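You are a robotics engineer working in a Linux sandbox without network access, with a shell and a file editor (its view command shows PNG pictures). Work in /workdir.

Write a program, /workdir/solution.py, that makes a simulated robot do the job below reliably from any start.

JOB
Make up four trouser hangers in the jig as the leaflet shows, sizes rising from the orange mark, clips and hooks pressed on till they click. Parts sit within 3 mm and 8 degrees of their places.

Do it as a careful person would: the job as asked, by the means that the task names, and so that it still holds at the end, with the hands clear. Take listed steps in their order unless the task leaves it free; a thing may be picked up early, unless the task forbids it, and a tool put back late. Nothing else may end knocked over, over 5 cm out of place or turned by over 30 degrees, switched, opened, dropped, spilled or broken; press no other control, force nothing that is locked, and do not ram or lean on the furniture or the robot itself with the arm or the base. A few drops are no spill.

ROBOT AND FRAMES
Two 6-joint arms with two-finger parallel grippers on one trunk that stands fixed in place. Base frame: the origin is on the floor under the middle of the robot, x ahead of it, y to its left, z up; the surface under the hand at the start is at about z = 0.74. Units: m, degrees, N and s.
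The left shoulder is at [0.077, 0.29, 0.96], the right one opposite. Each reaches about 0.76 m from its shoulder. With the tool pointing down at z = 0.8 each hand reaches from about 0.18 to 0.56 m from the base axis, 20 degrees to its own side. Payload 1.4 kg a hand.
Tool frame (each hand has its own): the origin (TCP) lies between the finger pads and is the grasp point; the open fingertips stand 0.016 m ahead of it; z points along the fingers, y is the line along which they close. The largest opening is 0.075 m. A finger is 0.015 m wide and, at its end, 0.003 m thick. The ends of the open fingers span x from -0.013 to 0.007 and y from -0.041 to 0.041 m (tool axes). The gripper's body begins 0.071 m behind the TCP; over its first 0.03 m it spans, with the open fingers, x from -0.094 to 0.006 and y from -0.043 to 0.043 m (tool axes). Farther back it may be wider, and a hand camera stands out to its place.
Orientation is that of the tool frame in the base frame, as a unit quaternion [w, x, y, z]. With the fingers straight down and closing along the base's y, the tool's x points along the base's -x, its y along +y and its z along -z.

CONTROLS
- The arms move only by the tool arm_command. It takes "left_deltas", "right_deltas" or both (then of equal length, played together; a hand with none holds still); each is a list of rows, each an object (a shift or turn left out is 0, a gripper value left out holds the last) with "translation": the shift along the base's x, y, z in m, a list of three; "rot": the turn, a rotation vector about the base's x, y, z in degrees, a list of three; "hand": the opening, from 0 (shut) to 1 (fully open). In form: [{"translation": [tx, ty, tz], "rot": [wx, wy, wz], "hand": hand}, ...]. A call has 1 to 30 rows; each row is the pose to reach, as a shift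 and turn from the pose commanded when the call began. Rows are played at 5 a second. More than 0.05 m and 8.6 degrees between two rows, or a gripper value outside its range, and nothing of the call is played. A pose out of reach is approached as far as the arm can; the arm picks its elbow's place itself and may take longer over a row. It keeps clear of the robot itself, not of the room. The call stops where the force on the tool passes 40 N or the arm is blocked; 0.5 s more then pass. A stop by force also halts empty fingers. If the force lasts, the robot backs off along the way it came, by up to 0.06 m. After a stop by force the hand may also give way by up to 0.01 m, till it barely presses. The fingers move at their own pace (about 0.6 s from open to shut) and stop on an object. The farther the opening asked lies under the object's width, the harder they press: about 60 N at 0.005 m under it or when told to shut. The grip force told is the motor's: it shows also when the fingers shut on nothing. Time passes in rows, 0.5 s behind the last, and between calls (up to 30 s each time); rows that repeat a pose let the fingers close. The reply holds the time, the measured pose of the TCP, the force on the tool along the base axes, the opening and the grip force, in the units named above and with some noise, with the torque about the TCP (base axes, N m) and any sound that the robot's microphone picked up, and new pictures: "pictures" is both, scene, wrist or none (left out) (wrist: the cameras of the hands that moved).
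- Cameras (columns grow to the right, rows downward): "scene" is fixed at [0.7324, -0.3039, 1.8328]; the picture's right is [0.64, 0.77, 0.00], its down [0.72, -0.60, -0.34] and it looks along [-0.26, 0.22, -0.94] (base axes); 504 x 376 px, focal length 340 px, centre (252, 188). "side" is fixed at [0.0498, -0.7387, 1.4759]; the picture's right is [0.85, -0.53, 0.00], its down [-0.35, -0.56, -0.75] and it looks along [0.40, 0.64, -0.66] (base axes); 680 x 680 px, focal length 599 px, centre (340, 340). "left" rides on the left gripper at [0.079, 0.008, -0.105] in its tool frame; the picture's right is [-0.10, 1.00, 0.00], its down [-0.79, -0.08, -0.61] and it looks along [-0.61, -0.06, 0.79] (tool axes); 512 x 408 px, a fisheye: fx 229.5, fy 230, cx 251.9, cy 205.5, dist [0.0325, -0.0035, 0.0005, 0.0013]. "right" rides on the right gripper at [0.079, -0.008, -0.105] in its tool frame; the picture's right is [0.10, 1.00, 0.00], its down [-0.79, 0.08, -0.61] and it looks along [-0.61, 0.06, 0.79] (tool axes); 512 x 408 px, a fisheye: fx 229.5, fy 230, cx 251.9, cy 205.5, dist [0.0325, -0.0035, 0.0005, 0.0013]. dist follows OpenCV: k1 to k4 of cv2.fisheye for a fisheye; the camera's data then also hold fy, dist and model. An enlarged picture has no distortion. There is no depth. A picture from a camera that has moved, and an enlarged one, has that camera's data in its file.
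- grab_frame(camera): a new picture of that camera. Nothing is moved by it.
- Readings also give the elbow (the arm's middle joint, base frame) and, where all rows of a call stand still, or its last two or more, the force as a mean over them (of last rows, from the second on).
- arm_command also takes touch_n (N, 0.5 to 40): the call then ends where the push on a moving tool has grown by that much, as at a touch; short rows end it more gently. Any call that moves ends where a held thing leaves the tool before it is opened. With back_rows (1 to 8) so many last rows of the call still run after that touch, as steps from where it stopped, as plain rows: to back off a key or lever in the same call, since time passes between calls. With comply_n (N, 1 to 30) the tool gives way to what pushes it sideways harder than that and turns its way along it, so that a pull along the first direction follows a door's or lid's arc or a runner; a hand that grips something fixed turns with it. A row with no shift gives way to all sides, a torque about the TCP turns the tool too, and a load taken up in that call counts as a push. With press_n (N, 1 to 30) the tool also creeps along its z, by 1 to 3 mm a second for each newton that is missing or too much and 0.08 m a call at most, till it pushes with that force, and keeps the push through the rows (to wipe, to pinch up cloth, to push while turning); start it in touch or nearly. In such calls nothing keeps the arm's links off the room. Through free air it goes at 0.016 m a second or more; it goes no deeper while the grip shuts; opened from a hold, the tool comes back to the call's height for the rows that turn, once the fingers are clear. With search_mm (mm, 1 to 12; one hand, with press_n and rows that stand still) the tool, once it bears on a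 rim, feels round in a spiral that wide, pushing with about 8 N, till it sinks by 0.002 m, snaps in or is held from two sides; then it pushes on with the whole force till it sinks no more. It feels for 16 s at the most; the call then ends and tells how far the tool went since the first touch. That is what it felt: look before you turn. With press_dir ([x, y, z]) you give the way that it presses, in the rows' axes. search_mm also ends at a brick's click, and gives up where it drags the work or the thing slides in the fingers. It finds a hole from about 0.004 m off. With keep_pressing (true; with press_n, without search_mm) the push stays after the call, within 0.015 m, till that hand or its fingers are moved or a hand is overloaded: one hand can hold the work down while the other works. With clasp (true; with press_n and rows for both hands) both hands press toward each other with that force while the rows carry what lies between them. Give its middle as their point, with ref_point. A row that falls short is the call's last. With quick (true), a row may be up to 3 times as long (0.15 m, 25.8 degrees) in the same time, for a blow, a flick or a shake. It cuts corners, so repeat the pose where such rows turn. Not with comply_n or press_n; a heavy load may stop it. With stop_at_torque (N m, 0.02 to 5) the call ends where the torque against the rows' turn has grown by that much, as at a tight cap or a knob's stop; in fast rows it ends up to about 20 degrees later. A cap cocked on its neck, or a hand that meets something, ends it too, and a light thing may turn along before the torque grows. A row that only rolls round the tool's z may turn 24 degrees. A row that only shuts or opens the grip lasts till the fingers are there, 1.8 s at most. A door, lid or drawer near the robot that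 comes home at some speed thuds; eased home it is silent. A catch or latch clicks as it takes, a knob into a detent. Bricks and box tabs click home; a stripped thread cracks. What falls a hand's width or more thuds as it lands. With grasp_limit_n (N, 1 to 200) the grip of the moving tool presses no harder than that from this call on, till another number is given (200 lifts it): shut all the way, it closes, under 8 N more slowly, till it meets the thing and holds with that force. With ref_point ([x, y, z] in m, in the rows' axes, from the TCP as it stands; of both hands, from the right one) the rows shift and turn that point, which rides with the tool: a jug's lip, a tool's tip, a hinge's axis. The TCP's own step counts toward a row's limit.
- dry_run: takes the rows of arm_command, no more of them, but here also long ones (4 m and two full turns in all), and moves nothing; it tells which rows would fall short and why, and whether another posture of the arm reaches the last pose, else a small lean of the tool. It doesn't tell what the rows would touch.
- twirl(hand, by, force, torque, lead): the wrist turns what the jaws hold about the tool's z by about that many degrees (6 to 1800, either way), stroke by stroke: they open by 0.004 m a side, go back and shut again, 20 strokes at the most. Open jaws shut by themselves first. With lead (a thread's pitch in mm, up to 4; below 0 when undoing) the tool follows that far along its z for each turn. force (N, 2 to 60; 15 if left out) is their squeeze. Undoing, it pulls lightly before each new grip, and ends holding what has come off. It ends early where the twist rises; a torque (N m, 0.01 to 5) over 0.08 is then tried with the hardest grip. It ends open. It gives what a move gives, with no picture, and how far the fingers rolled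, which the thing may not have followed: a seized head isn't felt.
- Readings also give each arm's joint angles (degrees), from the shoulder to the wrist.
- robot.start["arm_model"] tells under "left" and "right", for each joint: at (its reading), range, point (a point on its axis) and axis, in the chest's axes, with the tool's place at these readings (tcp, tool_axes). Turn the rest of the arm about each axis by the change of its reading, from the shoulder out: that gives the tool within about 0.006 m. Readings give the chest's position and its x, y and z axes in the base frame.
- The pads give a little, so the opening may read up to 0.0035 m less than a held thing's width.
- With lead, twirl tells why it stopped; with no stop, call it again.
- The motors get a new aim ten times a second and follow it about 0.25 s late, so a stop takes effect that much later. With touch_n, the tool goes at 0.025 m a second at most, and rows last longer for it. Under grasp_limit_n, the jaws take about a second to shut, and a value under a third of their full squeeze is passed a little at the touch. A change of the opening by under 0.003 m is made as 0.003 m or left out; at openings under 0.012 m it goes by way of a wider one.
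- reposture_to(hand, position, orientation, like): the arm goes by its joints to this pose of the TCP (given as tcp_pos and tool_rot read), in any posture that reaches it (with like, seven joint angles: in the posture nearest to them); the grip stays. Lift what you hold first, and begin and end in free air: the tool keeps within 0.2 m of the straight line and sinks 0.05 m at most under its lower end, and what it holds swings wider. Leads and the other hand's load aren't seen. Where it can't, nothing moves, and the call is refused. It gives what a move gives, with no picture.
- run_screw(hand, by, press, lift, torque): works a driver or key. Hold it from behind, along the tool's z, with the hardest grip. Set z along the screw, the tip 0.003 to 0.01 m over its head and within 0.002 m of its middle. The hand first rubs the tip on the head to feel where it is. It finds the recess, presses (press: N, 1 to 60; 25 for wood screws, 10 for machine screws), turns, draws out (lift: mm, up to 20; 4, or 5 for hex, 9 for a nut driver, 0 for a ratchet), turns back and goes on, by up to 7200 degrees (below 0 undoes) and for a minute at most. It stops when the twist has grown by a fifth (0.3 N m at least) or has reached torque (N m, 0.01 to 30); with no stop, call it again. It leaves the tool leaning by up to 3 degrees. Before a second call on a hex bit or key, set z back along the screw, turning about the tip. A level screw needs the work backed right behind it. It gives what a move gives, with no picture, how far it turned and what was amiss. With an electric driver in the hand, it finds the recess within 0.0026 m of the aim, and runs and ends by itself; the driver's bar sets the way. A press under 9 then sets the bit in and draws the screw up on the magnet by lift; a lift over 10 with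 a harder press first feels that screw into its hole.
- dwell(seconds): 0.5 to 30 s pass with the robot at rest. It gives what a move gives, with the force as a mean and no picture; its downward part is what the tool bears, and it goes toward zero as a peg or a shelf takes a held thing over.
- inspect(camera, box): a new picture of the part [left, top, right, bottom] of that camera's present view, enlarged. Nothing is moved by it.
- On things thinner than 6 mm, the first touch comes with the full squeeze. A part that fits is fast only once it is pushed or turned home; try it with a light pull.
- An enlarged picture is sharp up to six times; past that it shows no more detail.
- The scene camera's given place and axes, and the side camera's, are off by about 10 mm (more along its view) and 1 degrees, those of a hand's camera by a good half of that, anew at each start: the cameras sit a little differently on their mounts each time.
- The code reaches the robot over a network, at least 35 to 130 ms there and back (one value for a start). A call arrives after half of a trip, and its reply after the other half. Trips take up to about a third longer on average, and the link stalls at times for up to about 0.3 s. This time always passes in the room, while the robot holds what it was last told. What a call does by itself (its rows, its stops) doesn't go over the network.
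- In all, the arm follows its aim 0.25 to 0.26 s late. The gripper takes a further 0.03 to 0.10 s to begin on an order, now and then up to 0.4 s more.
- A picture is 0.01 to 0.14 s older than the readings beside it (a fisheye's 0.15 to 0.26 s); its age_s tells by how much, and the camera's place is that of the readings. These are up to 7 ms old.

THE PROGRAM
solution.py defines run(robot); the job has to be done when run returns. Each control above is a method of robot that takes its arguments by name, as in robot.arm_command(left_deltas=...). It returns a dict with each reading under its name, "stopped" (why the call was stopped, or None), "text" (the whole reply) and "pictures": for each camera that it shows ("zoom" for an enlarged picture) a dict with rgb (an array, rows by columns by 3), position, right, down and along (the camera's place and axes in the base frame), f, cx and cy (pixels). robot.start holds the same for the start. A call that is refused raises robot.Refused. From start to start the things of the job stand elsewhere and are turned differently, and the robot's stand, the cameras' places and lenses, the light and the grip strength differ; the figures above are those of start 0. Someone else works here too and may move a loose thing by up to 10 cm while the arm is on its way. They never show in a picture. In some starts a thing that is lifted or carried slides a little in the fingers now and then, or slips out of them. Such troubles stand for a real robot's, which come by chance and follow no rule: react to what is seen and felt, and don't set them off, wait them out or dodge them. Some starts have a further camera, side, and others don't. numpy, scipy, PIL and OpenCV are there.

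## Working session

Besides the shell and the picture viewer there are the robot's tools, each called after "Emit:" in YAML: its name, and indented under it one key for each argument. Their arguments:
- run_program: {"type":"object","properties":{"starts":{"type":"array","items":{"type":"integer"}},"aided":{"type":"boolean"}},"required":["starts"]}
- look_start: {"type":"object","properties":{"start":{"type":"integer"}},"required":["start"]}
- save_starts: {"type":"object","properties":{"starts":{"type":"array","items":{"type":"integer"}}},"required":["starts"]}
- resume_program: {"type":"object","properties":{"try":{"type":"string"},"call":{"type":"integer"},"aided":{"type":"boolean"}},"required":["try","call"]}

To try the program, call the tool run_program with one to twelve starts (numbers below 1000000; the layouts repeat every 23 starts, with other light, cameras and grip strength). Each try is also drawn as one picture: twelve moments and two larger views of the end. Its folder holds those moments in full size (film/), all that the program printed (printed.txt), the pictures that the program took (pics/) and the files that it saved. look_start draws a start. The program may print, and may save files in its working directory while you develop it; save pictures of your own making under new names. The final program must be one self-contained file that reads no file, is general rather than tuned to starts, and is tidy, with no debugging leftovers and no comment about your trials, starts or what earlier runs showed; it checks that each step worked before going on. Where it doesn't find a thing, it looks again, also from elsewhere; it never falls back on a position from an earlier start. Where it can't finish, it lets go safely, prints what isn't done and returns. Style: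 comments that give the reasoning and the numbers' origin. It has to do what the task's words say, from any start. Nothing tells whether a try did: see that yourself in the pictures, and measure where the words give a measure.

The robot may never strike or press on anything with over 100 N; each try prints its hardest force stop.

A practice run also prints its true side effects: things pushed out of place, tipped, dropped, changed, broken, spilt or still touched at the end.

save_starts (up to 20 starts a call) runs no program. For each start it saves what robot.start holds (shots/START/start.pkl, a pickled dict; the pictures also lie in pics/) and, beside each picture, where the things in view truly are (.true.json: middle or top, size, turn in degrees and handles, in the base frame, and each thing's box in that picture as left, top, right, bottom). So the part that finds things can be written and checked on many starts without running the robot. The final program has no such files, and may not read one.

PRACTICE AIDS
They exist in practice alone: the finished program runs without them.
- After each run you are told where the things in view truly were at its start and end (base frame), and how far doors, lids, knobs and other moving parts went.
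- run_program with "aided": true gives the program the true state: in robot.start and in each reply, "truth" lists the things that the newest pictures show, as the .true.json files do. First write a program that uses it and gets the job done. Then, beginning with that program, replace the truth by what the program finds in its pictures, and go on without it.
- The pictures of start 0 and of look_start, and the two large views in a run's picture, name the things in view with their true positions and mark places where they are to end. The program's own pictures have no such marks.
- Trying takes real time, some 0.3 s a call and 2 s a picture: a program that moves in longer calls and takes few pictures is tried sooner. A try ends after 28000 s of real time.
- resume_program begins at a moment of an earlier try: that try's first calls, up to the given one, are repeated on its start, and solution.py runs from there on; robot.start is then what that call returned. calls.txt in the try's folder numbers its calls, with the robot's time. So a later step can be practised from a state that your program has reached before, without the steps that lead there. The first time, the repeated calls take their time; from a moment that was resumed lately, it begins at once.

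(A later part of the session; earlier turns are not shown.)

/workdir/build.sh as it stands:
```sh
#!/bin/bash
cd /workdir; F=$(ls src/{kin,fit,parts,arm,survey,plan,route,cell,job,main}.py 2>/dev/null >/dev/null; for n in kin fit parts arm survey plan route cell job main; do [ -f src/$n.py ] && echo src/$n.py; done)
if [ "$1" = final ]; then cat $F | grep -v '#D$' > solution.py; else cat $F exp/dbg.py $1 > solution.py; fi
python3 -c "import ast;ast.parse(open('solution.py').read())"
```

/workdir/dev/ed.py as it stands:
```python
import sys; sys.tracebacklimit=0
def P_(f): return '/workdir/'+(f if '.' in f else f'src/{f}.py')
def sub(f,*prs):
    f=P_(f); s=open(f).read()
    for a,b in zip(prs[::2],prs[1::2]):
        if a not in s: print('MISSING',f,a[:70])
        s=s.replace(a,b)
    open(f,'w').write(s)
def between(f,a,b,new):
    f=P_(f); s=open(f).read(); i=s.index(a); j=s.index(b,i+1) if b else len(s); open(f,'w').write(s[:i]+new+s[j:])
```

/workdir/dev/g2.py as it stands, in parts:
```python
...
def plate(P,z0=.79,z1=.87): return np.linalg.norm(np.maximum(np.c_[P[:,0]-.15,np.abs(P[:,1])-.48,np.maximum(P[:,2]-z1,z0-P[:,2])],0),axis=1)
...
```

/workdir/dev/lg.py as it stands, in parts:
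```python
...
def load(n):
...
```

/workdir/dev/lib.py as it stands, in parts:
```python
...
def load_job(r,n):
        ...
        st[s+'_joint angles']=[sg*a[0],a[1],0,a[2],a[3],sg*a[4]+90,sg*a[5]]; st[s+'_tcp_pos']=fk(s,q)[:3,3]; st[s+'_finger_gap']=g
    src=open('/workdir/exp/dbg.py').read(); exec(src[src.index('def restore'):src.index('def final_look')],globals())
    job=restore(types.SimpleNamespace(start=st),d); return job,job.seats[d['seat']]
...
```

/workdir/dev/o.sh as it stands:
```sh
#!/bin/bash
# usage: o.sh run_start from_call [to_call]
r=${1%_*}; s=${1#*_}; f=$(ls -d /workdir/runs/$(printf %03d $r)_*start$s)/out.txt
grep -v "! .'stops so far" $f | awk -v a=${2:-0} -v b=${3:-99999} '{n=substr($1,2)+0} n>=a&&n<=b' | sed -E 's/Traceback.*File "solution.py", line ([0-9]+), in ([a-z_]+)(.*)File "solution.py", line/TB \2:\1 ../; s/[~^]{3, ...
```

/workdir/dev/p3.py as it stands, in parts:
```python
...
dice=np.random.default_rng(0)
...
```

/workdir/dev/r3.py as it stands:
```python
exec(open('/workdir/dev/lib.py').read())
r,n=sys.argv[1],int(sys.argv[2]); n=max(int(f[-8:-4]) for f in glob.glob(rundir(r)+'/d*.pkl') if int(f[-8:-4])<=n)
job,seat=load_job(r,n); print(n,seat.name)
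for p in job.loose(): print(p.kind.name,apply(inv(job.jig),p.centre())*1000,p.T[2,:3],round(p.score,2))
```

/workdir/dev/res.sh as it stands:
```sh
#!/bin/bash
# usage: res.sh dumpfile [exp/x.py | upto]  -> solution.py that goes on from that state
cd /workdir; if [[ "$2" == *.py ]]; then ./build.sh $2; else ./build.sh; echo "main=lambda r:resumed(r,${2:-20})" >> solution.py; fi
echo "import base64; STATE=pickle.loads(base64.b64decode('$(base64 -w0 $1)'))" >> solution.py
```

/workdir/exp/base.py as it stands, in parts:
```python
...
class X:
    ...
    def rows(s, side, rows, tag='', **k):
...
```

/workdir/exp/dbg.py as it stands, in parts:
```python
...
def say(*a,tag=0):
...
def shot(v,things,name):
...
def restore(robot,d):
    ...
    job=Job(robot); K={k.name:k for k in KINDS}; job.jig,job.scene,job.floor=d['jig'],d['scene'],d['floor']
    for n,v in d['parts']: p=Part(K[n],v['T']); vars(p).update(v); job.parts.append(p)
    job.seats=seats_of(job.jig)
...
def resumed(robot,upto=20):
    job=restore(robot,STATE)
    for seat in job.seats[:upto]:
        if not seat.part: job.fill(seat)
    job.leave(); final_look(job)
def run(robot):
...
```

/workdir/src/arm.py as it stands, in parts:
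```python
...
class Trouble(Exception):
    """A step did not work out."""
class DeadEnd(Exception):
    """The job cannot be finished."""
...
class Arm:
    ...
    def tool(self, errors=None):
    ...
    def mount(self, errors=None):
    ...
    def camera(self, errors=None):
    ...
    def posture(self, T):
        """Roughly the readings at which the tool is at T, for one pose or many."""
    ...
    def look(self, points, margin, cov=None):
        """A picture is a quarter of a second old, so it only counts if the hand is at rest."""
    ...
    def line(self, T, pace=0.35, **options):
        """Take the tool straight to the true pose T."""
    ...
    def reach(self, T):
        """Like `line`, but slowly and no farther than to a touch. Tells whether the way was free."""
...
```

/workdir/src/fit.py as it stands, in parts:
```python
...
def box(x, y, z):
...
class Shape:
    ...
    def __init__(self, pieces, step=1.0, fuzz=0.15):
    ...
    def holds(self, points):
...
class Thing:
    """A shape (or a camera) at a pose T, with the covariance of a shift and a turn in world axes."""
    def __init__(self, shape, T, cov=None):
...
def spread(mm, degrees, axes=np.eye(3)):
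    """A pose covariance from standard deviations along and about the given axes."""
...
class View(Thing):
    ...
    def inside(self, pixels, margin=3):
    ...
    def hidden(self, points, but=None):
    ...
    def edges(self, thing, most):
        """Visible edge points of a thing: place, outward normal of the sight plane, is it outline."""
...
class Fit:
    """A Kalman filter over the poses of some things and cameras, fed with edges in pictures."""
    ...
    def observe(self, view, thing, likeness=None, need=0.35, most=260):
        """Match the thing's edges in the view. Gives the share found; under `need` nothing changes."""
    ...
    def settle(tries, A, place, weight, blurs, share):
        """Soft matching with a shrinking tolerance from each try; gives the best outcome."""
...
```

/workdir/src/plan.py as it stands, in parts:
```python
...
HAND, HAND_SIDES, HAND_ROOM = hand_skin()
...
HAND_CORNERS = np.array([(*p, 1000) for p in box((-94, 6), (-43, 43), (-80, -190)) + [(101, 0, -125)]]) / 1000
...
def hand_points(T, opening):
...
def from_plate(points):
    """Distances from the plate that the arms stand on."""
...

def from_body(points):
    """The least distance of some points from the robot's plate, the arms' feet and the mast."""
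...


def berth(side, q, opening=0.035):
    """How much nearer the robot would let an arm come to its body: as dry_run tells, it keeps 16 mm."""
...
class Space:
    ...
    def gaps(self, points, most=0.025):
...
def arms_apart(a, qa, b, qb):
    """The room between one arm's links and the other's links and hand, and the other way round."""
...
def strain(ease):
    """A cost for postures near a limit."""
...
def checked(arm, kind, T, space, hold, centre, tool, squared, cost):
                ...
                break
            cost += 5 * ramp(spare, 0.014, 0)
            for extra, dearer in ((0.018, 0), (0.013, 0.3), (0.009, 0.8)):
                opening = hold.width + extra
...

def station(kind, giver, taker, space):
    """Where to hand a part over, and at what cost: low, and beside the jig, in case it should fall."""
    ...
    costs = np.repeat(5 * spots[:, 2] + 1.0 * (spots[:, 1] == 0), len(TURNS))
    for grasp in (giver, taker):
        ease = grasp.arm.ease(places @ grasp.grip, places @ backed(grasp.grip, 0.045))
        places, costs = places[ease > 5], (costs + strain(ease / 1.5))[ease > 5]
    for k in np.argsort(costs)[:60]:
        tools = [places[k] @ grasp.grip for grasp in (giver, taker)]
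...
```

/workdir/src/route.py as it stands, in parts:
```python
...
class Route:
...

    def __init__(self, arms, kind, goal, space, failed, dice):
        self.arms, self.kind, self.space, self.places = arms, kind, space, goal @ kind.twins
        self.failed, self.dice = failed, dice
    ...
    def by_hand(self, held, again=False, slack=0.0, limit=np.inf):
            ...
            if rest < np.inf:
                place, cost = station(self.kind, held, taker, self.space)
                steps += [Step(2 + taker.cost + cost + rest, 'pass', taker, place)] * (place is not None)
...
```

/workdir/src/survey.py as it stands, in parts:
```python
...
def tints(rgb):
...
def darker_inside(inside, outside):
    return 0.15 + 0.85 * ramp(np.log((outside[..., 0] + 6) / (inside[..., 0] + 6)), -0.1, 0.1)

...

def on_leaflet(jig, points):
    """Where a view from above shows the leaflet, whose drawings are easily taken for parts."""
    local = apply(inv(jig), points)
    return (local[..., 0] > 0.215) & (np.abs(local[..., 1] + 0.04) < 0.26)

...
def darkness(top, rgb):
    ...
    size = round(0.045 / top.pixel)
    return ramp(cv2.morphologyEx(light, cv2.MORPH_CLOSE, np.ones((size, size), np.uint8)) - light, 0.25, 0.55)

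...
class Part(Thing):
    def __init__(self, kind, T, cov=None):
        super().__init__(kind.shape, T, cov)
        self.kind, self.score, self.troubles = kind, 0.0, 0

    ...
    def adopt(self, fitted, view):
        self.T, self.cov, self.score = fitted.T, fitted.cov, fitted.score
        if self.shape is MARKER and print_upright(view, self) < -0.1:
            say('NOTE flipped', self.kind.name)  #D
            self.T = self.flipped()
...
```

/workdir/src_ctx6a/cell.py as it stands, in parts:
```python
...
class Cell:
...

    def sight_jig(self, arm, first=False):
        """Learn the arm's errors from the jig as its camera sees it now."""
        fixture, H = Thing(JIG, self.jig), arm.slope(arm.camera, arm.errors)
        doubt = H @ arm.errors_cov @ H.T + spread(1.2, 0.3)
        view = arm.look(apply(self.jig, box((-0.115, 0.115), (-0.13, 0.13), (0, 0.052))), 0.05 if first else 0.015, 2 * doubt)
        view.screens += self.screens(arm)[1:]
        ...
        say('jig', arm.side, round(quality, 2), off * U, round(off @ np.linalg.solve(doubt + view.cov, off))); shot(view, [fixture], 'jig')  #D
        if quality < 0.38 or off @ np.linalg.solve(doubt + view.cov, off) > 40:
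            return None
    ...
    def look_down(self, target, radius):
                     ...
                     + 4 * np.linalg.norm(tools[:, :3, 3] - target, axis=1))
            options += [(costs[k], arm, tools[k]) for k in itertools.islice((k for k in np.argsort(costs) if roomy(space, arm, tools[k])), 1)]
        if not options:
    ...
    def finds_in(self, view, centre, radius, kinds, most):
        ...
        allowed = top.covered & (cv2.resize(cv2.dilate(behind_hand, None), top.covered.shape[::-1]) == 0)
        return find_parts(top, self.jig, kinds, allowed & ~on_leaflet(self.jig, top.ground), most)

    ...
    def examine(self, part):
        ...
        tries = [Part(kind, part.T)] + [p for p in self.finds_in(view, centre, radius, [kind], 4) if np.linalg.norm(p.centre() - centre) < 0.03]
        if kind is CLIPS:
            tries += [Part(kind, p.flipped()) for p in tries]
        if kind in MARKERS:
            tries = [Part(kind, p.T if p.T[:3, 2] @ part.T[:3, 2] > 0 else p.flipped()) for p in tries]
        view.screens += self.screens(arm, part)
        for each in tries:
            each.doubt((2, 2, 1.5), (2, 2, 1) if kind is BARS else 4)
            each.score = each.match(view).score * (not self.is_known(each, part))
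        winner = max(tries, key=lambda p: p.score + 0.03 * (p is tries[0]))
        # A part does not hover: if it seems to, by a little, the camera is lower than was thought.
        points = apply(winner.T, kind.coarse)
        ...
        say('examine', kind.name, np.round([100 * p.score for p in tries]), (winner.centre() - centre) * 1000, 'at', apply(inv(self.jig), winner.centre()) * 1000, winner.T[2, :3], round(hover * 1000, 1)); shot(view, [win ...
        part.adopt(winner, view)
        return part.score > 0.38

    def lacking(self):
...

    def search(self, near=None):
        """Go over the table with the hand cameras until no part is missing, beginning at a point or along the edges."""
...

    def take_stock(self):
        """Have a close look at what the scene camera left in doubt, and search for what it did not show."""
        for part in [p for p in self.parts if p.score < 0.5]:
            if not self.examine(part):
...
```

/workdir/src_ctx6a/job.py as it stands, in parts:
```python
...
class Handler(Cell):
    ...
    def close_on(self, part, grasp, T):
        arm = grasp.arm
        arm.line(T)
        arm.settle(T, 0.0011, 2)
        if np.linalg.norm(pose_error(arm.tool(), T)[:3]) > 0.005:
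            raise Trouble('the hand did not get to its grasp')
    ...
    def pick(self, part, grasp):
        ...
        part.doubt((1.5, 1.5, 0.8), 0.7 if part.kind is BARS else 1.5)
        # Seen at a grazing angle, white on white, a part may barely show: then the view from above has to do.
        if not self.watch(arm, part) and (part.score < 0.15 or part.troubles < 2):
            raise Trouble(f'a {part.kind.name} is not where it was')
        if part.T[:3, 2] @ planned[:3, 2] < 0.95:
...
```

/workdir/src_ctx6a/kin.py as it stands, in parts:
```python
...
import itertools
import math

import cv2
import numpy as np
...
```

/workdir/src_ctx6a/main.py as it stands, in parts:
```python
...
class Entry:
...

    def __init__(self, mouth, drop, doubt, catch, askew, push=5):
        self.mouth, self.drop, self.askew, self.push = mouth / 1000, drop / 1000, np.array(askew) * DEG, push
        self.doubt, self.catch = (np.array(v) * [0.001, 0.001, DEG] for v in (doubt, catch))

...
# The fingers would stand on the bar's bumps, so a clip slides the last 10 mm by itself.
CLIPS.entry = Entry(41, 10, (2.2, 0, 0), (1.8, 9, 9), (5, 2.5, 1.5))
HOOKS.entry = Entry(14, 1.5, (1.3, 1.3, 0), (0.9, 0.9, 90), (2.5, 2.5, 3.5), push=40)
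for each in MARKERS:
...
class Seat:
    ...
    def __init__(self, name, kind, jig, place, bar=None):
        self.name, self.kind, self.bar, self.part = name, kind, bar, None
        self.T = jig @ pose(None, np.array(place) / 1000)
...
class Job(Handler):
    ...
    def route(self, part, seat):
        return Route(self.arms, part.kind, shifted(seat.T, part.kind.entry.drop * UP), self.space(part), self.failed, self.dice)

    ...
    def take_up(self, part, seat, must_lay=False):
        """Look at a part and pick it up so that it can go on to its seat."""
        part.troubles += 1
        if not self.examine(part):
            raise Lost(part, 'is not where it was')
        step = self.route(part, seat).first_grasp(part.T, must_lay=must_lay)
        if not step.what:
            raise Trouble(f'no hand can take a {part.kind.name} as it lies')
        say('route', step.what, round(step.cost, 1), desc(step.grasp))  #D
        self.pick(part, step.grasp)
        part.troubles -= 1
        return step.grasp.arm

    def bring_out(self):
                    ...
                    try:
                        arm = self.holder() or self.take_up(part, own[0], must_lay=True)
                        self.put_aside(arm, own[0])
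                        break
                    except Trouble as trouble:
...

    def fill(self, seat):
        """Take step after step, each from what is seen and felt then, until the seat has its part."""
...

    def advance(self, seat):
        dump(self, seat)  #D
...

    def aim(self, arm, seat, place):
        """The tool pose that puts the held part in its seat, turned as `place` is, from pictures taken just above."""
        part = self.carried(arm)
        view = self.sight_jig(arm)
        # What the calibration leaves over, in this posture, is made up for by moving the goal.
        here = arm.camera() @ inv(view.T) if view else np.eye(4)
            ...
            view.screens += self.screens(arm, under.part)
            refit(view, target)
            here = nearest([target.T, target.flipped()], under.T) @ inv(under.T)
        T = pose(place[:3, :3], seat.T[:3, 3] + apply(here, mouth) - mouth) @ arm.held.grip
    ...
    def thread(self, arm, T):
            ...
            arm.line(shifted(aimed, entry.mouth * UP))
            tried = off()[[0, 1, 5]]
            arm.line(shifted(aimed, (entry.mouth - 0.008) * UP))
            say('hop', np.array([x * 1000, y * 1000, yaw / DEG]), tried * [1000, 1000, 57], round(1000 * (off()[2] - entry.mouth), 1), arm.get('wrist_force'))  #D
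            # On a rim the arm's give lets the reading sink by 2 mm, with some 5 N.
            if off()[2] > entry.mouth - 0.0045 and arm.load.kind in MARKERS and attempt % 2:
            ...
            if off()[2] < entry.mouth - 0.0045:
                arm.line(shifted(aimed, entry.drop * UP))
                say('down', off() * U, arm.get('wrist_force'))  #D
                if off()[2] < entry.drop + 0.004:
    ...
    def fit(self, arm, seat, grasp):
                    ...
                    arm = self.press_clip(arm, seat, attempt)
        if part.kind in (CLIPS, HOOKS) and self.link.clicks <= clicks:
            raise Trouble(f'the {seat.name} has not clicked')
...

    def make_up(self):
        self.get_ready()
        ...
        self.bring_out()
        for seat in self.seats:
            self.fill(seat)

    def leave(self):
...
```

```bash
cd /workdir; sed -n 14,48p src/fit.py; cat > /tmp/e2.py <<'EOF'
exec(open('/workdir/dev/ed.py').read())
sub('kin',"import math\n","import math\nimport time\n")
sub('survey',"- light, 0.25, 0.55)","- light, 0.18, 0.45)",
'''    return 0.15 + 0.85 * ramp(np.log((outside[..., 0] + 6) / (inside[..., 0] + 6)), -0.1, 0.1)''',
'''    """A clip is darker than what is behind it or, if it gleams beside a shadow on the wood, at least greyer."""
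    darker, greyer = np.log((outside[..., 0] + 6) / (inside[..., 0] + 6)), sum(tints(outside)) - sum(tints(inside))
    return 0.15 + 0.85 * ramp(np.maximum(darker, greyer - 0.2), -0.1, 0.1)''',
'''def on_leaflet(jig, points):
    """Where a view from above shows the leaflet, whose drawings are easily taken for parts."""
    local = apply(inv(jig), points)
    return (local[..., 0] > 0.215) & (np.abs(local[..., 1] + 0.04) < 0.26)''',
'''def off_table(jig, points):
    """Where a view from above shows the floor, or the leaflet, whose drawings are easily taken for parts."""
    x, y, _ = np.moveaxis(apply(inv(jig), points), -1, 0)
    return (x < -0.27) | (y < -0.48) | (x > 0.215) & (np.abs(y + 0.04) < 0.26)''')
sub('plan',"            cost += 5 * ramp(spare, 0.014, 0)\n",
"""            beside = (space.tree.query(hand_points(at, hold.width + 0.009), distance_upper_bound=0.016)[0] - HAND_ROOM).min()
            cost += 5 * ramp(spare, 0.014, 0) + 2 * ramp(beside, 0.004, 0)
""",
'''def from_body(points):''','''def in_sight(eye, target):
    """Whether a camera sees past the robot's plate."""
    return from_plate(np.linspace(eye, target, 30)[5:]).min() > 0.008


def from_body(points):''')
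between('plan','def station(','    for grasp in (giver, taker):','''def station(kind, giver, taker, space, start, dice=None):
    """Where to hand over a part that comes from `start`, and at what cost. With `dice` the choice is varied.

    In case it should fall, the part stays low, away from the table's edge and on its own side of the jig.
    """
    spots = np.array(box((-0.11, -0.06, 0), (-0.22, 0, 0.22), (0.07, 0.11, 0.18)))
    x, y, z = spots.T
    costs = 10 * (z - 0.07) + 9 * np.maximum(-0.04 - x, 0) + 1.2 * (y * apply(inv(space.jig), start)[1] < 0) + 2 * (y == 0)
    places = np.concatenate([shifted(TURNS @ pose(None, -kind.centre), spot) for spot in apply(space.jig, spots)])
    costs = np.repeat(costs + (3 * dice.random(len(spots)) if dice else 0), len(TURNS))
''')
sub('plan','''        ease = grasp.arm.ease(places @ grasp.grip, places @ backed(grasp.grip, 0.045))
        places, costs = places[ease > 5], (costs + strain(ease / 1.5))[ease > 5]
    for k in np.argsort(costs)[:60]:''','''        high = ((places @ grasp.grip)[:, 2] @ HAND_CORNERS.T).min(1) > BOARD_TOP + 0.03
        places, costs = places[high], costs[high]
        ease = grasp.arm.ease(places @ grasp.grip, places @ backed(grasp.grip, 0.045))
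        places, costs = places[ease > 5], (costs + strain(ease / 1.5))[ease > 5]
    for k in np.argsort(costs)[:80]:''')
sub('route',"place, cost = station(self.kind, held, taker, self.space)","place, cost = station(self.kind, held, taker, self.space, self.start, self.dice if len(self.failed) > 1 else None)",
"    def __init__(self, arms, kind, goal, space, failed, dice):\n","    def __init__(self, arms, part, goal, space, failed, dice):\n        kind, self.start = part.kind, part.centre()\n")
sub('main',"Route(self.arms, part.kind,","Route(self.arms, part,")
sub('cell',"~on_leaflet(","~off_table(",
"for k in np.argsort(costs) if roomy(space, arm, tools[k])), 1)]","for k in np.argsort(costs) if roomy(space, arm, tools[k]) and in_sight((tools[k] @ arm.mount())[:3, 3], target)), 1)]")
EOF
python3 /tmp/e2.py; cat dev/p3.py | cut -c1-220; cat dev/s5.py | cut -c1-200
```

```text
    def __init__(self, pieces, step=1.0, fuzz=0.15):
        self.fuzz = fuzz / 1000
        self.pieces = [np.asarray(p, float) / 1000 for p in pieces]
        planes, rows = [], []
        for k, corners in enumerate(self.pieces):
            hull = ConvexHull(corners)
            eq = hull.equations
            planes.append(eq[np.unique(eq.round(5) + 0.0, axis=0, return_index=True)[1]])
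            for i, m in np.ndindex(hull.neighbors.shape):
                j = hull.neighbors[i, m]
                if i < j and eq[i, :3] @ eq[j, :3] < 0.9995:
                    a, b = corners[np.delete(hull.simplices[i], m)]
                    length = np.linalg.norm(b - a)
                    n = max(1, round(length * 1000 / step))
                    rows += [(*(a + (b - a) * (t + 0.5) / n), *((b - a) / length), *eq[i, :3], *eq[j, :3], k)
                             for t in range(n)]
        most = max(map(len, planes))
        self.planes = np.array([np.vstack([p] + [p[:1]] * (most - len(p))) for p in planes])
        self.corners = np.vstack(self.pieces)
        self.lows = np.array([p.min(0) for p in self.pieces])
        self.highs = np.array([p.max(0) for p in self.pieces])
        # Where another piece covers one of an edge's two faces it is a joint and shows nothing.
        rows = np.array(rows)
        aside = 2e-4 * (rows[:, 6:9] - rows[:, 9:12])
        rows = rows[~(self.holds(rows[:, :3] + aside) | self.holds(rows[:, :3] - aside))]
        self.points, self.along, self.owner = rows[:, :3], rows[:, 3:6], rows[:, 12].astype(int)
        self.faces = rows[:, 6:12].reshape(-1, 2, 3)
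        self.sharp = (self.faces[:, 0] * self.faces[:, 1]).sum(1) < 0.72
        self.telltale = np.ones(len(rows), bool)

    def holds(self, points):
        inside = np.zeros(len(points), bool)
        for planes in self.planes:
            inside |= (points @ planes[:, :3].T + planes[:, 3]).max(1) < -1e-6
__name__='x'; exec(open('/workdir/dev/p1.py').read())
dice=np.random.default_rng(0)
for s in eval(sys.argv[1]):
    J,P=layout(s); o=''; t0=time.time(); job=Job(R_); job.jig,job.parts,job.seats=J,P,seats_of(J)
    for p in P:
        own=[x for x in job.seats if x.kind is p.kind]
        cost=job.pick_cost(p,Space(J,[Part(x.kind,x.T) for x in job.seats[:job.seats.index(own[-1])]],p))
        if cost>4 and(cost==20 or job.pick_cost(p,Space(J,[],p))<cost-1.5):
            r=job.route(p,own[0]); st=r.first_grasp(p.T,must_lay=True); o+=' out:'+p.kind.name[:2]+'%.0f'%st.cost+'W'*(st.what is not None and st.grasp.hold.cost>9)
            if st.what: p.T=come_to_rest(p.kind,r.by_table(st.grasp).place,J)
    for n,seat in enumerate(job.seats):
        o+=' |'*(n%4==0); C=[p for p in job.loose() if p.kind is seat.kind]
        if not C: o+=' none'; continue
        p=min(C,key=lambda p:job.pick_cost(p,job.space(p))); o+=' '
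        for k in range(3):
            r=job.route(p,seat); st=r.first_grasp(p.T)
            if not st.what: o+='FAIL'; break
            o+=st.grasp.arm.side[0].upper()+{'fit':'','pass':'p','lay':'~'}[st.what]+'%.0f'%st.cost+'W'*(st.what is not None and st.grasp.hold.cost>9)
            if st.what!='lay': break
            p.T=come_to_rest(p.kind,r.by_table(st.grasp).place,J)
        p.T=seat.T; seat.part=p
    print(s,o,'t',round(time.time()-t0),flush=True)
__name__='x'; exec(open('/workdir/dev/s4.py').read())
for s in eval(sys.argv[1]):
    v,J=gettop(s); t0=time.time(); o=str(s); F=find_parts(v,J,KINDS,v.covered); keep=[]
    for k in KINDS:
        c=[p for p in F if p.kind is k]; keep+=c[:k.count]; o+=' '+k.name[:2]+' '+'|'.join('%d(%d)'%(100*p.score,100*p.q) for p in c[k.count-1:k.count+1])
    print(o,round(time.time()-t0))
    im=draw(v,[])
    for p in keep:
        for u in v.project(v.edges(p,200)[0]): cv2.circle(im,(int(u[0]+.5),int(u[1]+.5)),1,(255,0,255),-1)
    cv2.imwrite(f'/workdir/view/d{s}.png',im[::-1,::-1]); pickle.dump((J,[(p.kind.name,p.T) for p in keep]),open(f'/workdir/dev/found{s}.pkl','wb'))
```

```bash
cd /workdir; cat > /tmp/e3.py <<'EOF'
exec(open('/workdir/dev/ed.py').read())
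sub('fit',"for k, corners in enumerate(self.pieces):","for corners in self.pieces:","*eq[j, :3], k)","*eq[j, :3])",
 "self.points, self.along, self.owner = rows[:, :3], rows[:, 3:6], rows[:, 12].astype(int)","self.points, self.along = rows[:, :3], rows[:, 3:6]")
s=open('/workdir/src/plan.py').read(); s=s[:s.index('def station(')]+'''def station(kind, giver, taker, space, start, dice=None):
    """Where to hand over a part that comes from `start`, and at what cost. With `dice` the choice is varied.

    In case it should fall, the part stays low, away from the table's edge and on its own side of the jig.
    """
    def roomy_at(place):
        hands = [(g.arm, backed(place @ g.grip, back)) for back in (0, 0.045) for g in (giver, taker)]
        points = np.vstack([apply(place, kind.coarse)] + [hand_points(T, 0.05)[::8] for _, T in hands])
        if space.gaps(points).min() < 0.022:
            return False
        postures = [(arm, arm.posture(T)) for arm, T in hands]
        return (all(arms_apart(*postures[0], *other) > 0.01 for other in postures[1::2])
                and all(berth(arm.side, q, 0.06) > 0.015 for arm, q in postures))

    spots = np.array(box((-0.11, -0.06, 0), (-0.22, 0, 0.22), (0.07, 0.11, 0.18)))
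    x, y, z = spots.T
    risks = 10 * (z - 0.07) + 9 * np.maximum(-0.04 - x, 0) + 1.2 * (y * apply(inv(space.jig), start)[1] < 0) + 2 * (y == 0)
    risks += 3 * dice.random(len(spots)) if dice else 0
    found, least = None, np.inf
    for risk, spot in sorted(zip(risks, apply(space.jig, spots)), key=lambda o: o[0]):
        if risk + 0.2 > least:
            break
        places, costs = shifted(TURNS @ pose(None, -kind.centre), spot), np.full(len(TURNS), risk)
        for grasp in (giver, taker):
            tools = places @ grasp.grip
            ease = grasp.arm.ease(tools, backed(tools, 0.045))
            keep = (ease > 5) & ((tools[:, 2] @ HAND_CORNERS.T).min(1) > BOARD_TOP + 0.01)
            places, costs = places[keep], (costs + strain(ease / 1.5))[keep]
        for k in np.argsort(costs)[:6]:
            if costs[k] < least and roomy_at(places[k]):
                found, least = places[k], costs[k]
    return found, least
'''
open('/workdir/src/plan.py','w').write(s)

sub('cell',"def sight_jig(self, arm, first=False):","def sight_jig(self, arm, first=False, surprise=40):",
 '''as its camera sees it now."""''','''as its camera sees it now, unless that is too great a surprise (chi squared)."""''',
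 "view.cov, off) > 40:","view.cov, off) > surprise:",
 '''        if kind is CLIPS:
            tries += [Part(kind, p.flipped()) for p in tries]
''','''        if kind is CLIPS:
            tries += [Part(kind, p.flipped()) for p in tries]
        if kind is HOOKS:
            tries += [Part(kind, p.T @ pose(rz(math.pi))) for p in tries if p.T[2, 2] > 0.9]
''',
 '''        for each in tries:
            each.doubt((2, 2, 1.5), (2, 2, 1) if kind is BARS else 4)
            each.score = each.match(view).score * (not self.is_known(each, part))
        winner = max(tries, key=lambda p: p.score + 0.03 * (p is tries[0]))
''','''        poses = [p.T for p in tries]

        def tried(T, wider=1):
            each = Part(kind, T)
            each.doubt(wider * np.array([2, 2, 1.5]), wider * np.array((2, 2, 1) if kind is BARS else 4))
            each.score = each.match(view).score * (not self.is_known(each, part))
            return each

        tries = [tried(T) for T in poses]
        winner = max(tries, key=lambda p: p.score + 0.03 * (p is tries[0]))
        if winner.score < 0.45:
            # It may lean on something, with one end up to 2 cm higher than the other.
            tilts = self.dice.normal(size=(8, 3)) * [1, 1, 0.3] * min(0.007 / (radius - 0.025), 0.3)
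            leaning = [tried(tried(shifted(turned(T, rot(tilt), apply(T, kind.centre)), 0.005 * UP), 2).T) for T in poses for tilt in tilts]
            say('NOTE leaning', round(100 * winner.score), round(100 * max(p.score for p in leaning)))  #D
            winner = max(winner, *leaning, key=lambda p: p.score + 0.07 * (p is winner))
''')
between('cell',"    def search(self","    def take_stock",'''    def admit(self, part):
        """Take a find into the map, if it stands a close look. The more of it is hidden, the better it must fit."""
        if part.kind in self.lacking() and not self.is_known(part):
            say('candidate', part.kind.name, round(part.score, 2))  #D
            with contextlib.suppress(Trouble):
                if self.examine(part) and part.score > 0.38 + 0.3 * part.hidden:
                    self.parts.append(part)

    def search(self, near=None):
        """Go over the table with the hand cameras until no part is missing, beginning at a point or along the edges."""
        spots, faint = apply(self.jig, box((-0.17, 0.15, -0.02), np.linspace(-0.4, 0.425, 6), (0,))), []
        if near is not None:
            spots = sorted([np.r_[near[:2], BOARD_TOP], *spots], key=lambda spot: np.linalg.norm(spot - near))
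        for spot in spots:
            if not self.lacking():
                return
            radius = 0.17 if BARS in self.lacking() else 0.135
            with contextlib.suppress(Trouble):
                for part in self.finds_in(self.look_down(spot, radius)[0], spot, radius, self.lacking(), 10):
                    if part.score > 0.33:
                        self.admit(part)
                    elif not self.is_known(part):
                        faint.append(part)
        for part in sorted(faint, key=lambda p: -p.score)[:8]:
            self.admit(part)

''')
sub('survey',"self.kind, self.score, self.troubles = kind, 0.0, 0","self.kind, self.score, self.hidden, self.troubles = kind, 0.0, 0.0, 0",
 "        self.T, self.cov, self.score = fitted.T, fitted.cov, fitted.score\n","        self.T, self.cov, self.score = fitted.T, fitted.cov, fitted.score\n        self.hidden = view.hidden(apply(self.T, self.kind.coarse[::5]) + 0.003 * UP).mean()\n")

sub('job','''        arm.line(T)
        arm.settle(T, 0.0011, 2)
        if np.linalg.norm(pose_error(arm.tool(), T)[:3]) > 0.005:''','''        if arm.reach(T):
            arm.settle(T, 0.0011, 2)
        if np.linalg.norm(pose_error(arm.tool(), T)[:3]) > 0.004:''',
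 '''        if not self.watch(arm, part) and (part.score < 0.15 or part.troubles < 2):
            raise Trouble(f'a {part.kind.name} is not where it was')''',
 '''        if in_sight(arm.camera()[:3, 3], part.centre()) and not self.watch(arm, part) and (part.score < 0.15 or part.troubles < 2):
            raise Trouble(f'a {part.kind.name} is hard to see') if self.examine(part) else Lost(part, 'is not where it was')''',
 "        # Seen at a grazing angle, white on white, a part may barely show: then the view from above has to do.\n",
 "        # Behind the robot's plate, or white on white at a grazing angle, the view from above has to do.\n")

sub('main',"self.name, self.kind, self.bar, self.part = name, kind, bar, None","self.name, self.kind, self.bar, self.part, self.steps = name, kind, bar, None, 0",
 '''        part.troubles += 1
        if not self.examine(part):
            raise Lost(part, 'is not where it was')
''','''        part.troubles += 1
        if not self.examine(part):
            raise Lost(part, 'is not where it was')
        if seat.holds(part) and not part.kind.entry.clicks:
            seat.part, part.T = part, seat.T
            return
''',"        part.troubles -= 1\n        return step.grasp.arm\n","        part.troubles -= 1\n",
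 '''"""Look at a part and pick it up so that it can go on to its seat."""''','''"""Look at a part and pick it up so that it can go on to its seat, unless it is there after all."""''',
 '''                        arm = self.holder() or self.take_up(part, own[0], must_lay=True)
                        self.put_aside(arm, own[0])
''','''                        if not self.holder():
                            self.take_up(part, own[0], must_lay=True)
                        self.put_aside(self.holder(), own[0])
''',
 "def __init__(self, mouth, drop, doubt, catch, askew, push=5):","def __init__(self, mouth, drop, doubt, catch, askew, push=5, clicks=False):",
 "        self.doubt, self.catch = (np","        self.clicks = clicks\n        self.doubt, self.catch = (np",
 "(5, 2.5, 1.5))","(5, 2.5, 1.5), clicks=True)","push=40)","push=40, clicks=True)",
 "if part.kind in (CLIPS, HOOKS) and self.link.clicks <= clicks:","if entry.clicks and self.link.clicks <= clicks:",
 '''        view = self.sight_jig(arm)
''','''        view = self.sight_jig(arm, surprise=14) or self.sight_jig(arm, surprise=14)
        if not view and self.find_jig_again(arm):
            raise Trouble('the board has shifted')
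''',
 '''            refit(view, target)
''','''            if not refit(view, target):
                under.part = None
                raise Trouble(f'the {under.name} is not seen in its seat')
''',
 '''    def aim(self, arm, seat, place):''','''    def find_jig_again(self, arm):
        """The board lies loose on the table. Tells whether the jig is seen elsewhere, and moves the map with it."""
        view = arm.look(apply(self.jig, JIG_CORNERS), 0.03)
        view.screens += self.screens(arm)[1:3] + [self.carried(arm)]
        fixture = Thing(JIG, self.jig)
        for wider in (6, 1):
            fixture.cov = spread((2 * wider, 2 * wider, 1), (0.2, 0.2, 0.5 * wider))
            quality = Fit(fixture).observe(view, fixture, need=0.2, most=600)
        say('NOTE jig again', round(quality, 2), pose_error(fixture.T, self.jig) * U); shot(view, [fixture], 'again')  #D
        if quality > 0.4:
            move = levelled(fixture.T, BOARD_TOP) @ inv(self.jig)
            self.jig = move @ self.jig
            for each in self.parts + self.seats:
                each.T = move @ each.T
        return quality > 0.4

    def aim(self, arm, seat, place):''',
 '''            tried = off()[[0, 1, 5]]
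''','''            tried = off()[[0, 1, 5]]
            if math.hypot(tried[0] - x, tried[1] - y) > 0.0045:
                raise Trouble(f'a {arm.load.kind.name} is kept off its seat')
''',"                arm.line(shifted(aimed, entry.drop * UP))\n","                arm.reach(shifted(aimed, entry.drop * UP))\n",
 '''        for seat in self.seats:
            self.fill(seat)
''','''        self.fill_seats()
        while not self.hangers_in_place():
            self.fill_seats()
''',
 '''    def make_up(self):''','''    def hangers_in_place(self):
        """A last look at each bar. What has clicked is fast on it, and the hook keeps the marker on."""
        for seat in self.seats[:4]:
            with contextlib.suppress(Trouble):
                if not (self.examine(seat.part) and seat.holds(seat.part)):
                    seat.part = None
        return all(seat.part for seat in self.seats)

    def make_up(self):''')
between('main',"    def fill(self, seat):","    def advance",'''    def fill_seats(self):
        """Take step after step, each from what is seen and felt then, until every seat has its part."""
        last = None
        while seat := next((s for s in self.seats if not s.part), None):
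            if seat is not last:
                say('===', seat.name)  #D
                self.failed.clear()
            last = seat
            seat.steps += 1
            if seat.steps > 30:
                raise DeadEnd(f'the {seat.name} could not be fitted')
            try:
                self.advance(seat)
            except Trouble as trouble:
                self.cope(trouble)

''')
sub('cell',"apply(self.jig, box((-0.115, 0.115), (-0.13, 0.13), (0, 0.052))), 0.05","apply(self.jig, JIG_CORNERS), 0.05")
s=open('/workdir/exp/dbg.py').read().replace('''    for seat in job.seats[:upto]:
        if not seat.part: job.fill(seat)
''','''    job.seats=job.seats[:upto]; job.fill_seats(); say('in place',job.hangers_in_place())
''').replace("vars(p).update(v); job.parts","vars(p).update(v); job.parts"); open('/workdir/exp/dbg.py','w').write(s)
EOF
python3 /tmp/e3.py; tail -16 src/parts.py
```

```text
        [a + b for a, b in zip(rings, rings[1:])]


def finger_pieces(s):
    """The finger on side s of the tool, with its pad in the plane y = 0."""
    levels = [box((back, 7), (s * inner, s * outer), (z,)) for z, back, inner, outer in (
        (14.5, -5.5, 0, 2.9), (-11.4, -26.9, 0.5, 7.5), (-37.8, -51.4, 2.5, 17.9), (-53, -98, 3.5, 23), (-71, -98, 4, 24))]
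    return [a + b for a, b in zip(levels, levels[1:])]


JIG, BAR, CLIP, MARKER, HOOK = (Shape(jig_pieces() + board_pieces(), 2.5), Shape(bar_pieces()), Shape(clip_pieces(), 0.8),
                                Shape(marker_pieces(), 0.7), Shape(hook_pieces(), fuzz=0.45))
# A clip's outline is nearly the same end for end: only its steel spring and its bridge tell which is the top.
CLIP.telltale = cKDTree(CLIP.points).query(CLIP.points * [1, 1, -1] + [0, 0, 0.056])[0] > 0.002
FINGERS = [Shape(finger_pieces(s)) for s in (-1, 1)]
PALM = Shape([box((-97, 7), (-44, 44), (-90, -64))], 6)
```

```bash
cd /workdir; cat > /tmp/e4.py <<'EOF'
exec(open('/workdir/dev/ed.py').read())
sub('parts',"FINGERS = [Shape","JIG_CORNERS = np.array(box((-115, 115), (-130, 130), (0, 52))) / 1000\nFINGERS = [Shape")
sub('survey',"        self.hidden = view.hidden(apply(self.T, self.kind.coarse[::5]) + 0.003 * UP).mean()\n","")
sub('cell',"        part.adopt(winner, view)\n        return","        part.adopt(winner, view)\n        part.hidden = view.hidden(points[::5] + 0.003 * UP).mean()\n        return")
EOF
python3 /tmp/e4.py; ./build.sh; python3 dev/names.py; cd dev; sed -i "s/'%d(%d)'%(100\*p.score,100\*p.q)/'%d'%(100*p.score)/" s5.py; mkdir -p old; cp found*.pkl old/; (timeout 550 python3 s5.py "range(0,12)" > /tmp/a.txt 2>&1 & timeout 550 python3 s5.py "range(12,23)" > /tmp/b.txt 2>&1; wait); cat /tmp/a.txt /tmp/b.txt | tail -30
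```

```text
UNDEFINED STATE in resumed
unused: ['LOOP_R', 'LOOP_Z', 'resumed']
unused attrs: ['prior'] []
twice: {'run'}
0 ba 58|48 cl 42|28 ye 82 gr 30 bl 67 re 73 ho 34|28 10
1 ba 59|55 cl 58|38 ye 75 gr 74 bl 64 re 67 ho 39|31 11
2 ba 61|52 cl 61|28 ye 68 gr 65 bl 67 re 74 ho 37|26 10
3 ba 65|48 cl 51|36 ye 66 gr 66 bl 57 re 70 ho 36|35 11
4 ba 64|50 cl 58|32 ye 75 gr 63 bl 67 re 70 ho 46|20 9
5 ba 53|44 cl 37|32 ye  gr 32 bl  re 67 ho 26|26 11
6 ba 55|43 cl 45|14 ye 70 gr 51 bl 62 re 62 ho 45|26 10
7 ba 69|47 cl 43|39 ye 72 gr 66 bl 64 re 74 ho 38|22 10
8 ba 66|47 cl 49|41 ye 47 gr 53 bl 64 re 64 ho 42|23 8
9 ba 70|47 cl 35|34 ye 71 gr 65 bl 34 re 67 ho 48|28 10
10 ba 67|53 cl 48|42 ye 61 gr 75 bl 67 re 78 ho 37|23 6
11 ba 70|49 cl 51|36 ye 73 gr 67 bl 67 re 66 ho 47|20 6
12 ba 62|57 cl 59|37 ye 76 gr 69 bl 67 re 73 ho 40|27 10
13 ba 64|52 cl 49|32 ye 67 gr 62 bl 63 re 69 ho 35|22 9
14 ba 66|51 cl 52|33 ye 66 gr 68 bl 61 re 68 ho 45|41 10
15 ba 62|50 cl 59|33 ye 70 gr 70 bl 69 re 54 ho 31|25 9
16 ba 65|54 cl 57|24 ye 71 gr 60 bl 62 re 70 ho 44|22 8
17 ba 62|51 cl 53|31 ye 71 gr 65 bl 61 re 69 ho 29|24 6
18 ba 63|50 cl 45|34 ye 70 gr 69 bl 65 re 68 ho 46|23 10
19 ba 53|53 cl 55|26 ye 71 gr 72 bl 60 re 65 ho 52|31 9
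20 ba 70|56 cl 53|48 ye 77 gr 45 bl 46 re 67 ho 40|26 10
21 ba 69|55 cl 57|11 ye 83 gr 56 bl 57 re 75 ho 43|24 10
22 ba 68|38 cl 56|45 ye 72 gr 68 bl 48 re 69 ho 37|27 11
```

```bash
cd /workdir; python3 - <<'EOF'
exec(open('/workdir/dev/ed.py').read())
sub('cell',"        for part in [p for p in self.parts if p.score < 0.5]:","        # From afar the edge of the board can pass for a bar.\n        for part in [p for p in self.parts if p.score < (0.6 if p.kind is BARS else 0.5)]:")
EOF
cd dev; (timeout 570 python3 p3.py "[6,2,13]" > /tmp/a.txt 2>&1 & timeout 570 python3 p3.py "[4,15,9]" > /tmp/b.txt 2>&1; wait); cat /tmp/a.txt /tmp/b.txt | tail -30
```

```text
6  | L1 L0 L0 L3 | Rp4 Rp4 Rp5 Rp4 | Rp7 Rp7 Rp7 Rp12 | R0 R0 L0 R1 | Lp7 Lp6 Rp7 Lp11 t 53
2  out:ba22 out:cl20 | Rp4 L1 L0 L0 | Rp6 Rp6 Rp5 Rp4 | Rp8 Rp8 Rp5 Rp7 | R4 L1 R0 R0 | Lp13 L5 Lp9 Lp9 t 173
13  | L3 L1 L0 Lp3 | Rp6 Rp4 Rp4 Rp4 | Rp9 Rp8 Rp8 Rp8 | R4 R1 R0 R0 | Lp13 Lp10 Lp9 Lp12 t 54
4  | L2 L1 L0 Lp3 | Rp8 Rp4 Rp8 Rp4 | Rp8 Rp8 Rp6 Rp7 | R1 R1 R0 R0 | Lp7 Lp8 Lp6 Lp8 t 42
15  | L4 R1 L0 Lp3 | Rp6 Rp5 Rp7 Lp5 | Lp5 Lp8 Rp8 Rp7 | R~12R0 R0 R0 R0 | Rp8 L3 Lp7 Lp9 t 49
9  out:cl14 out:cl21 | L0 L0 L0 L0 | Rp4 Rp4 Rp4 Rp4 | Rp4 Rp4 Rp6 Rp11 | L1 R7 R0 R0 | Lp6 Lp6 Lp8 Lp9 t 53
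```

```bash
cd /workdir; dev/res.sh runs/029_start101/d0486.pkl
```

```text
(no output)
```

Emit:
resume_program:
  try: "029_start101"
  call: 486

```text
start 101: the program ran to its end; ended at 2247 s after 803 calls; force stops 0; side effects: none; picture: runs/030_start101/film.png
truly, at the start (base frame, m): hanger bar middle [0.235, 0.305, 0.768], turned -90.0 degrees; yellow size marker middle [0.406, -0.2, 0.757], turned -110.0 degrees; hanger bar middle [0.287, 0.305, 0.768], turned -90.0 degrees; green size marker middle [0.518, -0.383, 0.757], turned 39.0 degrees; hanger bar middle [0.339, 0.305, 0.768], turned -90.0 degrees; blue size marker middle [0.55, -0.31, 0.75], turned 84.0 degrees; hanger bar middle [0.391, 0.305, 0.768], turned -90.0 degrees; red size marker middle [0.524, 0.013, 0.757], turned -133.0 degrees; trouser clip middle [0.297, -0.314, 0.758], turned 157.0 degrees; trouser clip middle [0.179, -0.006, 0.754], turned 161.0 degrees; swivel hook middle [0.502, 0.386, 0.755], turned 171.0 degrees; trouser clip middle [0.403, -0.356, 0.758], turned -2.0 degrees; trouser clip middle [0.211, -0.13, 0.758], turned -167.0 degrees; swivel hook middle [0.444, 0.334, 0.755], turned -150.0 degrees; trouser clip middle [0.506, -0.2, 0.758], turned -92.0 degrees; trouser clip middle [0.371, -0.265, 0.758], turned 20.0 degrees
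truly, at the end (base frame, m): hanger bar middle [0.29, 0.013, 0.808], turned -90.0 degrees; yellow size marker middle [0.29, 0.014, 0.818], turned -98.0 degrees; hanger bar middle [0.469, 0.014, 0.808], turned -90.0 degrees; green size marker middle [0.35, 0.015, 0.818], turned 15.0 degrees; hanger bar middle [0.35, 0.015, 0.808], turned -90.0 degrees; blue size marker middle [0.409, 0.014, 0.818], turned -123.0 degrees; hanger bar middle [0.409, 0.014, 0.808], turned -90.0 degrees; red size marker middle [0.469, 0.014, 0.818], turned -97.0 degrees; trouser clip middle [0.469, -0.061, 0.795], turned 90.0 degrees; trouser clip middle [0.29, -0.062, 0.795], turned 90.0 degrees; swivel hook middle [0.409, 0.014, 0.86], turned -91.0 degrees; trouser clip middle [0.289, 0.088, 0.795], turned 90.0 degrees; trouser clip middle [0.35, -0.06, 0.795], turned -90.0 degrees; swivel hook middle [0.29, 0.013, 0.86], turned -90.0 degrees; trouser clip middle [0.35, 0.09, 0.795], turned -90.0 degrees; trouser clip middle [0.409, 0.089, 0.795], turned -90.0 degrees
```

```bash
cd /workdir; M=14 python3 dev/st.py 30 | cut -c1-150; W=130 dev/o.sh 30_101 0 | tail -7; ./build.sh
```

```text
30_101 (L9) c1 m1 m1 m1 m2 h4 h2 h2 h24 h1 | c803 p136 END real 3423 s cpu 262 s
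   c2 p1 [right clip 1] NOTE leaning 10 37
   c2 p2 [right clip 1] a clip is not where it was take_up_seats
   c19 p5 [right clip 1] NOTE swung 0 [3.8 0.4 6.9 4.7 -71.8 1.7]
   c23 p6 [right clip 1] a clip could not be made out in the fingers check_grip<pick_seats
   c340 p66 [hook 3] the hook 3 has not clicked fit_seats
   c455 p83 [hook 2] the hook 2 has not clicked fit_seats
   c575 p102 [hook 1] a hook does not go in thread<fit_seats+++
   c726 p118 [hook 1] the yellow marker is not seen in its seat aim<fit_seats
   c732 p119 [yellow marker] a hook had to be let go anyhow put_aside_seats
clip 1 first 1.00 mean 1.0 | marker 4 first 0.75 mean 1.2 | hook 5 first 0.20 mean 6.6 | 
c789 p131 press 20 [-1.4 -3.3 -4.6] [-0.4 3.0 14.2]
c794 p131 examine bar [75] [0.9 0.9 0.2] at [90.9 0.9 51.2] [0 0 1] 36.5
c797 p132 examine bar [71] [-0.6 0.2 0.2] at [29.4 0.2 51.2] [0 -0 1] 35.6
c799 p133 examine bar [72] [-0.2 0.4 -1.1] at [-30.2 0.4 49.9] [0 -0 1] 35.5
c801 p134 examine bar [73] [-0.3 -0.2 -0.6] at [-90.3 -0.2 50.4] [0 -0 1] 35.9
c801 p135 in place True
c803 p136 END real 3423 s cpu 262 s
```

```bash
cd /workdir; W=110 dev/o.sh 30_101 275 362 | grep -v "closed\| held" | awk '!/press/ || NR%3==0' | head -44
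```

```text
c279 p60 step pass 3.2 L hold[0 0 26] w15
c284 p60 offer hook [69 69] [-0.4 -0.7 0.7] [-2.2 -0.2 1]
c291 p62 step fit 0.8 L hold[0 0 26] w15 y-149 l-30 t0
c295 p62 jig left 0.63 [-0.2 0.2 -0.8 0 0 0] 0
c297 p64 target blue marker [62 63] [-0.4 0.5 0.1] [-0 0.7 -0]
c301 p65 hop [0 0 0] [-0.2 0.6 -0.2] -7.1 [-0.8 -0.4 -0.7]
c302 p65 down [0 0.5 1.1 0.4 0.2 -0.2] [-0.5 -0.7 0.1]
c304 p65 press 8 [-2.1 -1.5 -3.6] [-0.3 0.6 4.2]
c307 p65 press 20 [-3.1 -1.2 -5.5] [0.4 0.2 14.6]
c310 p65 press 32 [-5.5 0.4 -8.7] [0.2 1.6 23.2]
c313 p65 press 44 [-8.8 1.8 -14.2] [4.1 3.0 27.4]
c317 p65 press 4 [-1.2 -0.5 -1.8] [-0.9 -0.1 7.2]
c320 p65 press 16 [-2.4 -0.2 -3.8] [-0.4 -0.1 17.3]
c323 p65 press 28 [-4.2 1.3 -6.5] [-0.5 2.5 24.5]
c326 p65 press 40 [-7.4 2.7 -12.5] [2.0 1.9 32.3]
c330 p65 press 12 [-1.2 -0.1 -2.4] [-1.0 1.4 16.7]
c333 p65 press 24 [-3 2.3 -5.7] [-0.2 1.1 25.5]
c336 p65 press 36 [-6.2 2.2 -11.4] [-0.7 0.9 33.8]
c340 p65 check_seat hook [69 69] [1.2 0.1 0.6] [0.2 0.4 -1.7]
c340 p66 seated [1.4 1.7]
c340 p66 TROUBLE the hook 3 has not clicked fit_seats
c345 p66 examine hook [74 74] [1 0.4 0.3] at [32.2 0.6 102.8] [-0 -0 1] 60.8
c345 p67 route fit 0.0 L hold[0 0 26] w15 y-90 l20 t0
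c347 p67 pre hook [70 70] [-0.8 0.7 -0.1] [0.4 -0.3 -0.5]
c352 p69 step fit 0.0 L hold[0 0 26] w15 y-88 l19 t0
c354 p69 jig left 0.54 [0.6 0.1 0.4 0.2 0.1 0] 1
c356 p71 target blue marker [75 75] [0.1 0.6 0.3] [-0 0.2 -0]
c361 p72 hop [0 0 0] [0.1 0.8 0.3] -8.4 [0.6 -0.5 -0.1]
c362 p72 down [0.2 -0.7 2.4 -0.2 -0.2 0.1] [1.4 0.1 -0.3]
```

```bash
cd /workdir; W=110 dev/o.sh 30_101 520 730 | grep -v "closed" | head -36; python3 dev/v.py 4 0.7 30_101:1,101,105,117
```

```text
c520 p96 held hook [74 64] [-1.3 1.8 0.1] [-0.8 -1.4 2.3]
c520 p97 step pass 4.0 L hold[0 0 26] w15
c524 p97 offer hook [59 64] [-2.6 -1.9 -0] [2 2 0.1]
c532 p98 held hook [64 63] [-0.7 0.7 -0.1] [-2.4 1.1 0.3]
c532 p99 step fit 0.6 L hold[0 0 26] w15 y72 l-19 t0
c535 p99 jig left 0.66 [0.9 1.1 0.9 0.1 0.2 0] 2
c536 p100 held hook [60 61] [-0.1 -0 -0.3] [-0.2 0.6 0.3]
c537 p101 target yellow marker [64 67] [0.9 -0.3 0.3] [0 0.3 -0]
c542 p102 hop [0 0 0] [0.1 -0.2 0] -1.0 [0.9 5.7 13.1]
c551 p102 hop [0 1.1 0] [0.1 0.9 -0.1] -1.4 [0.0 3.8 12.2]
c558 p102 hop [-1.2 -0.8 -0] [-1.6 -0.4 0.3] -1.9 [0.3 3.2 10.2]
c565 p102 hop [1.2 -0.8 -0] [1.3 -0.5 0] -2.4 [-0.8 4.2 10.6]
c569 p102 hop [-0.4 -1.6 -0] [0.6 -1.3 0] -3.0 [0.0 3.3 9.8]
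c574 p102 hop [-1.2 1.1 0] [-1.9 1.4 -0] -3.5 [0.5 3.0 9.7]
c575 p102 TROUBLE a hook does not go in thread<fit_seats
c576 p102 held hook [55 60] [-1.4 -2.8 -1.3] [12.3 -7.5 0.6]
c577 p103 step fit 2.9 L hold[0 0 26] w15 y71 l-32 t3
c579 p103 jig left 0.66 [0.1 0.6 0.3 0.1 0.3 -0.1] 1
c580 p104 held hook [60 62] [-0.1 0 -0.2] [0.4 -0 0.6]
c581 p105 target yellow marker [47 46] [0.4 0.1 0] [-0 0.1 -0]
c584 p106 hop [0 0 0] [0.1 0.2 0.1] -2.2 [1.6 3.6 8.4]
c591 p106 hop [-0.7 -0.9 0] [-1 -0.7 0.2] -2.2 [1.1 3.0 7.5]
c599 p106 hop [0.9 -1 -0] [1.6 -1.4 0] -2.1 [1.1 4.6 8.8]
c608 p106 hop [-0.8 1.3 0] [-1.2 0.9 -0] -2.1 [0.1 4.2 7.8]
c614 p106 hop [1.3 0.8 -0] [1.5 0.7 0] -2.3 [0.3 5.3 8.2]
c622 p106 hop [0 -1.4 -0] [0.4 -1.2 0] -2.2 [0.5 5.5 9.0]
c623 p106 TROUBLE a hook does not go in thread<fit_seats
c624 p106 held hook [65 57] [-0 -0.8 -0.6] [4.6 -0.7 -1.3]
c625 p107 step fit 5.1 L hold[0 0 26] w15 y71 l-37 t2
c627 p107 jig left 0.67 [0.6 0.4 0.2 0.1 0.4 -0.2] 2
c628 p108 held hook [67 64] [0.1 -0.2 0.1] [0.2 0.1 0.1]
c629 p109 target yellow marker [36 41] [-0 0.4 0.5] [-0 0 -0]
c637 p110 hop [0 0 0] [0.1 -0.2 0] -3.3 [0.1 2.2 5.3]
c642 p110 hop [-0.1 1.2 0] [0.4 1.1 0.1] -3.1 [0.2 2.9 5.5]
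c651 p110 hop [-1.4 -0.2 -0] [-1.5 -0.2 -0] -3.0 [0.5 2.7 4.5]
c660 p110 hop [0.9 -1.2 0] [1.5 -1.3 0.2] -3.0 [1.6 2.8 5.3]
```

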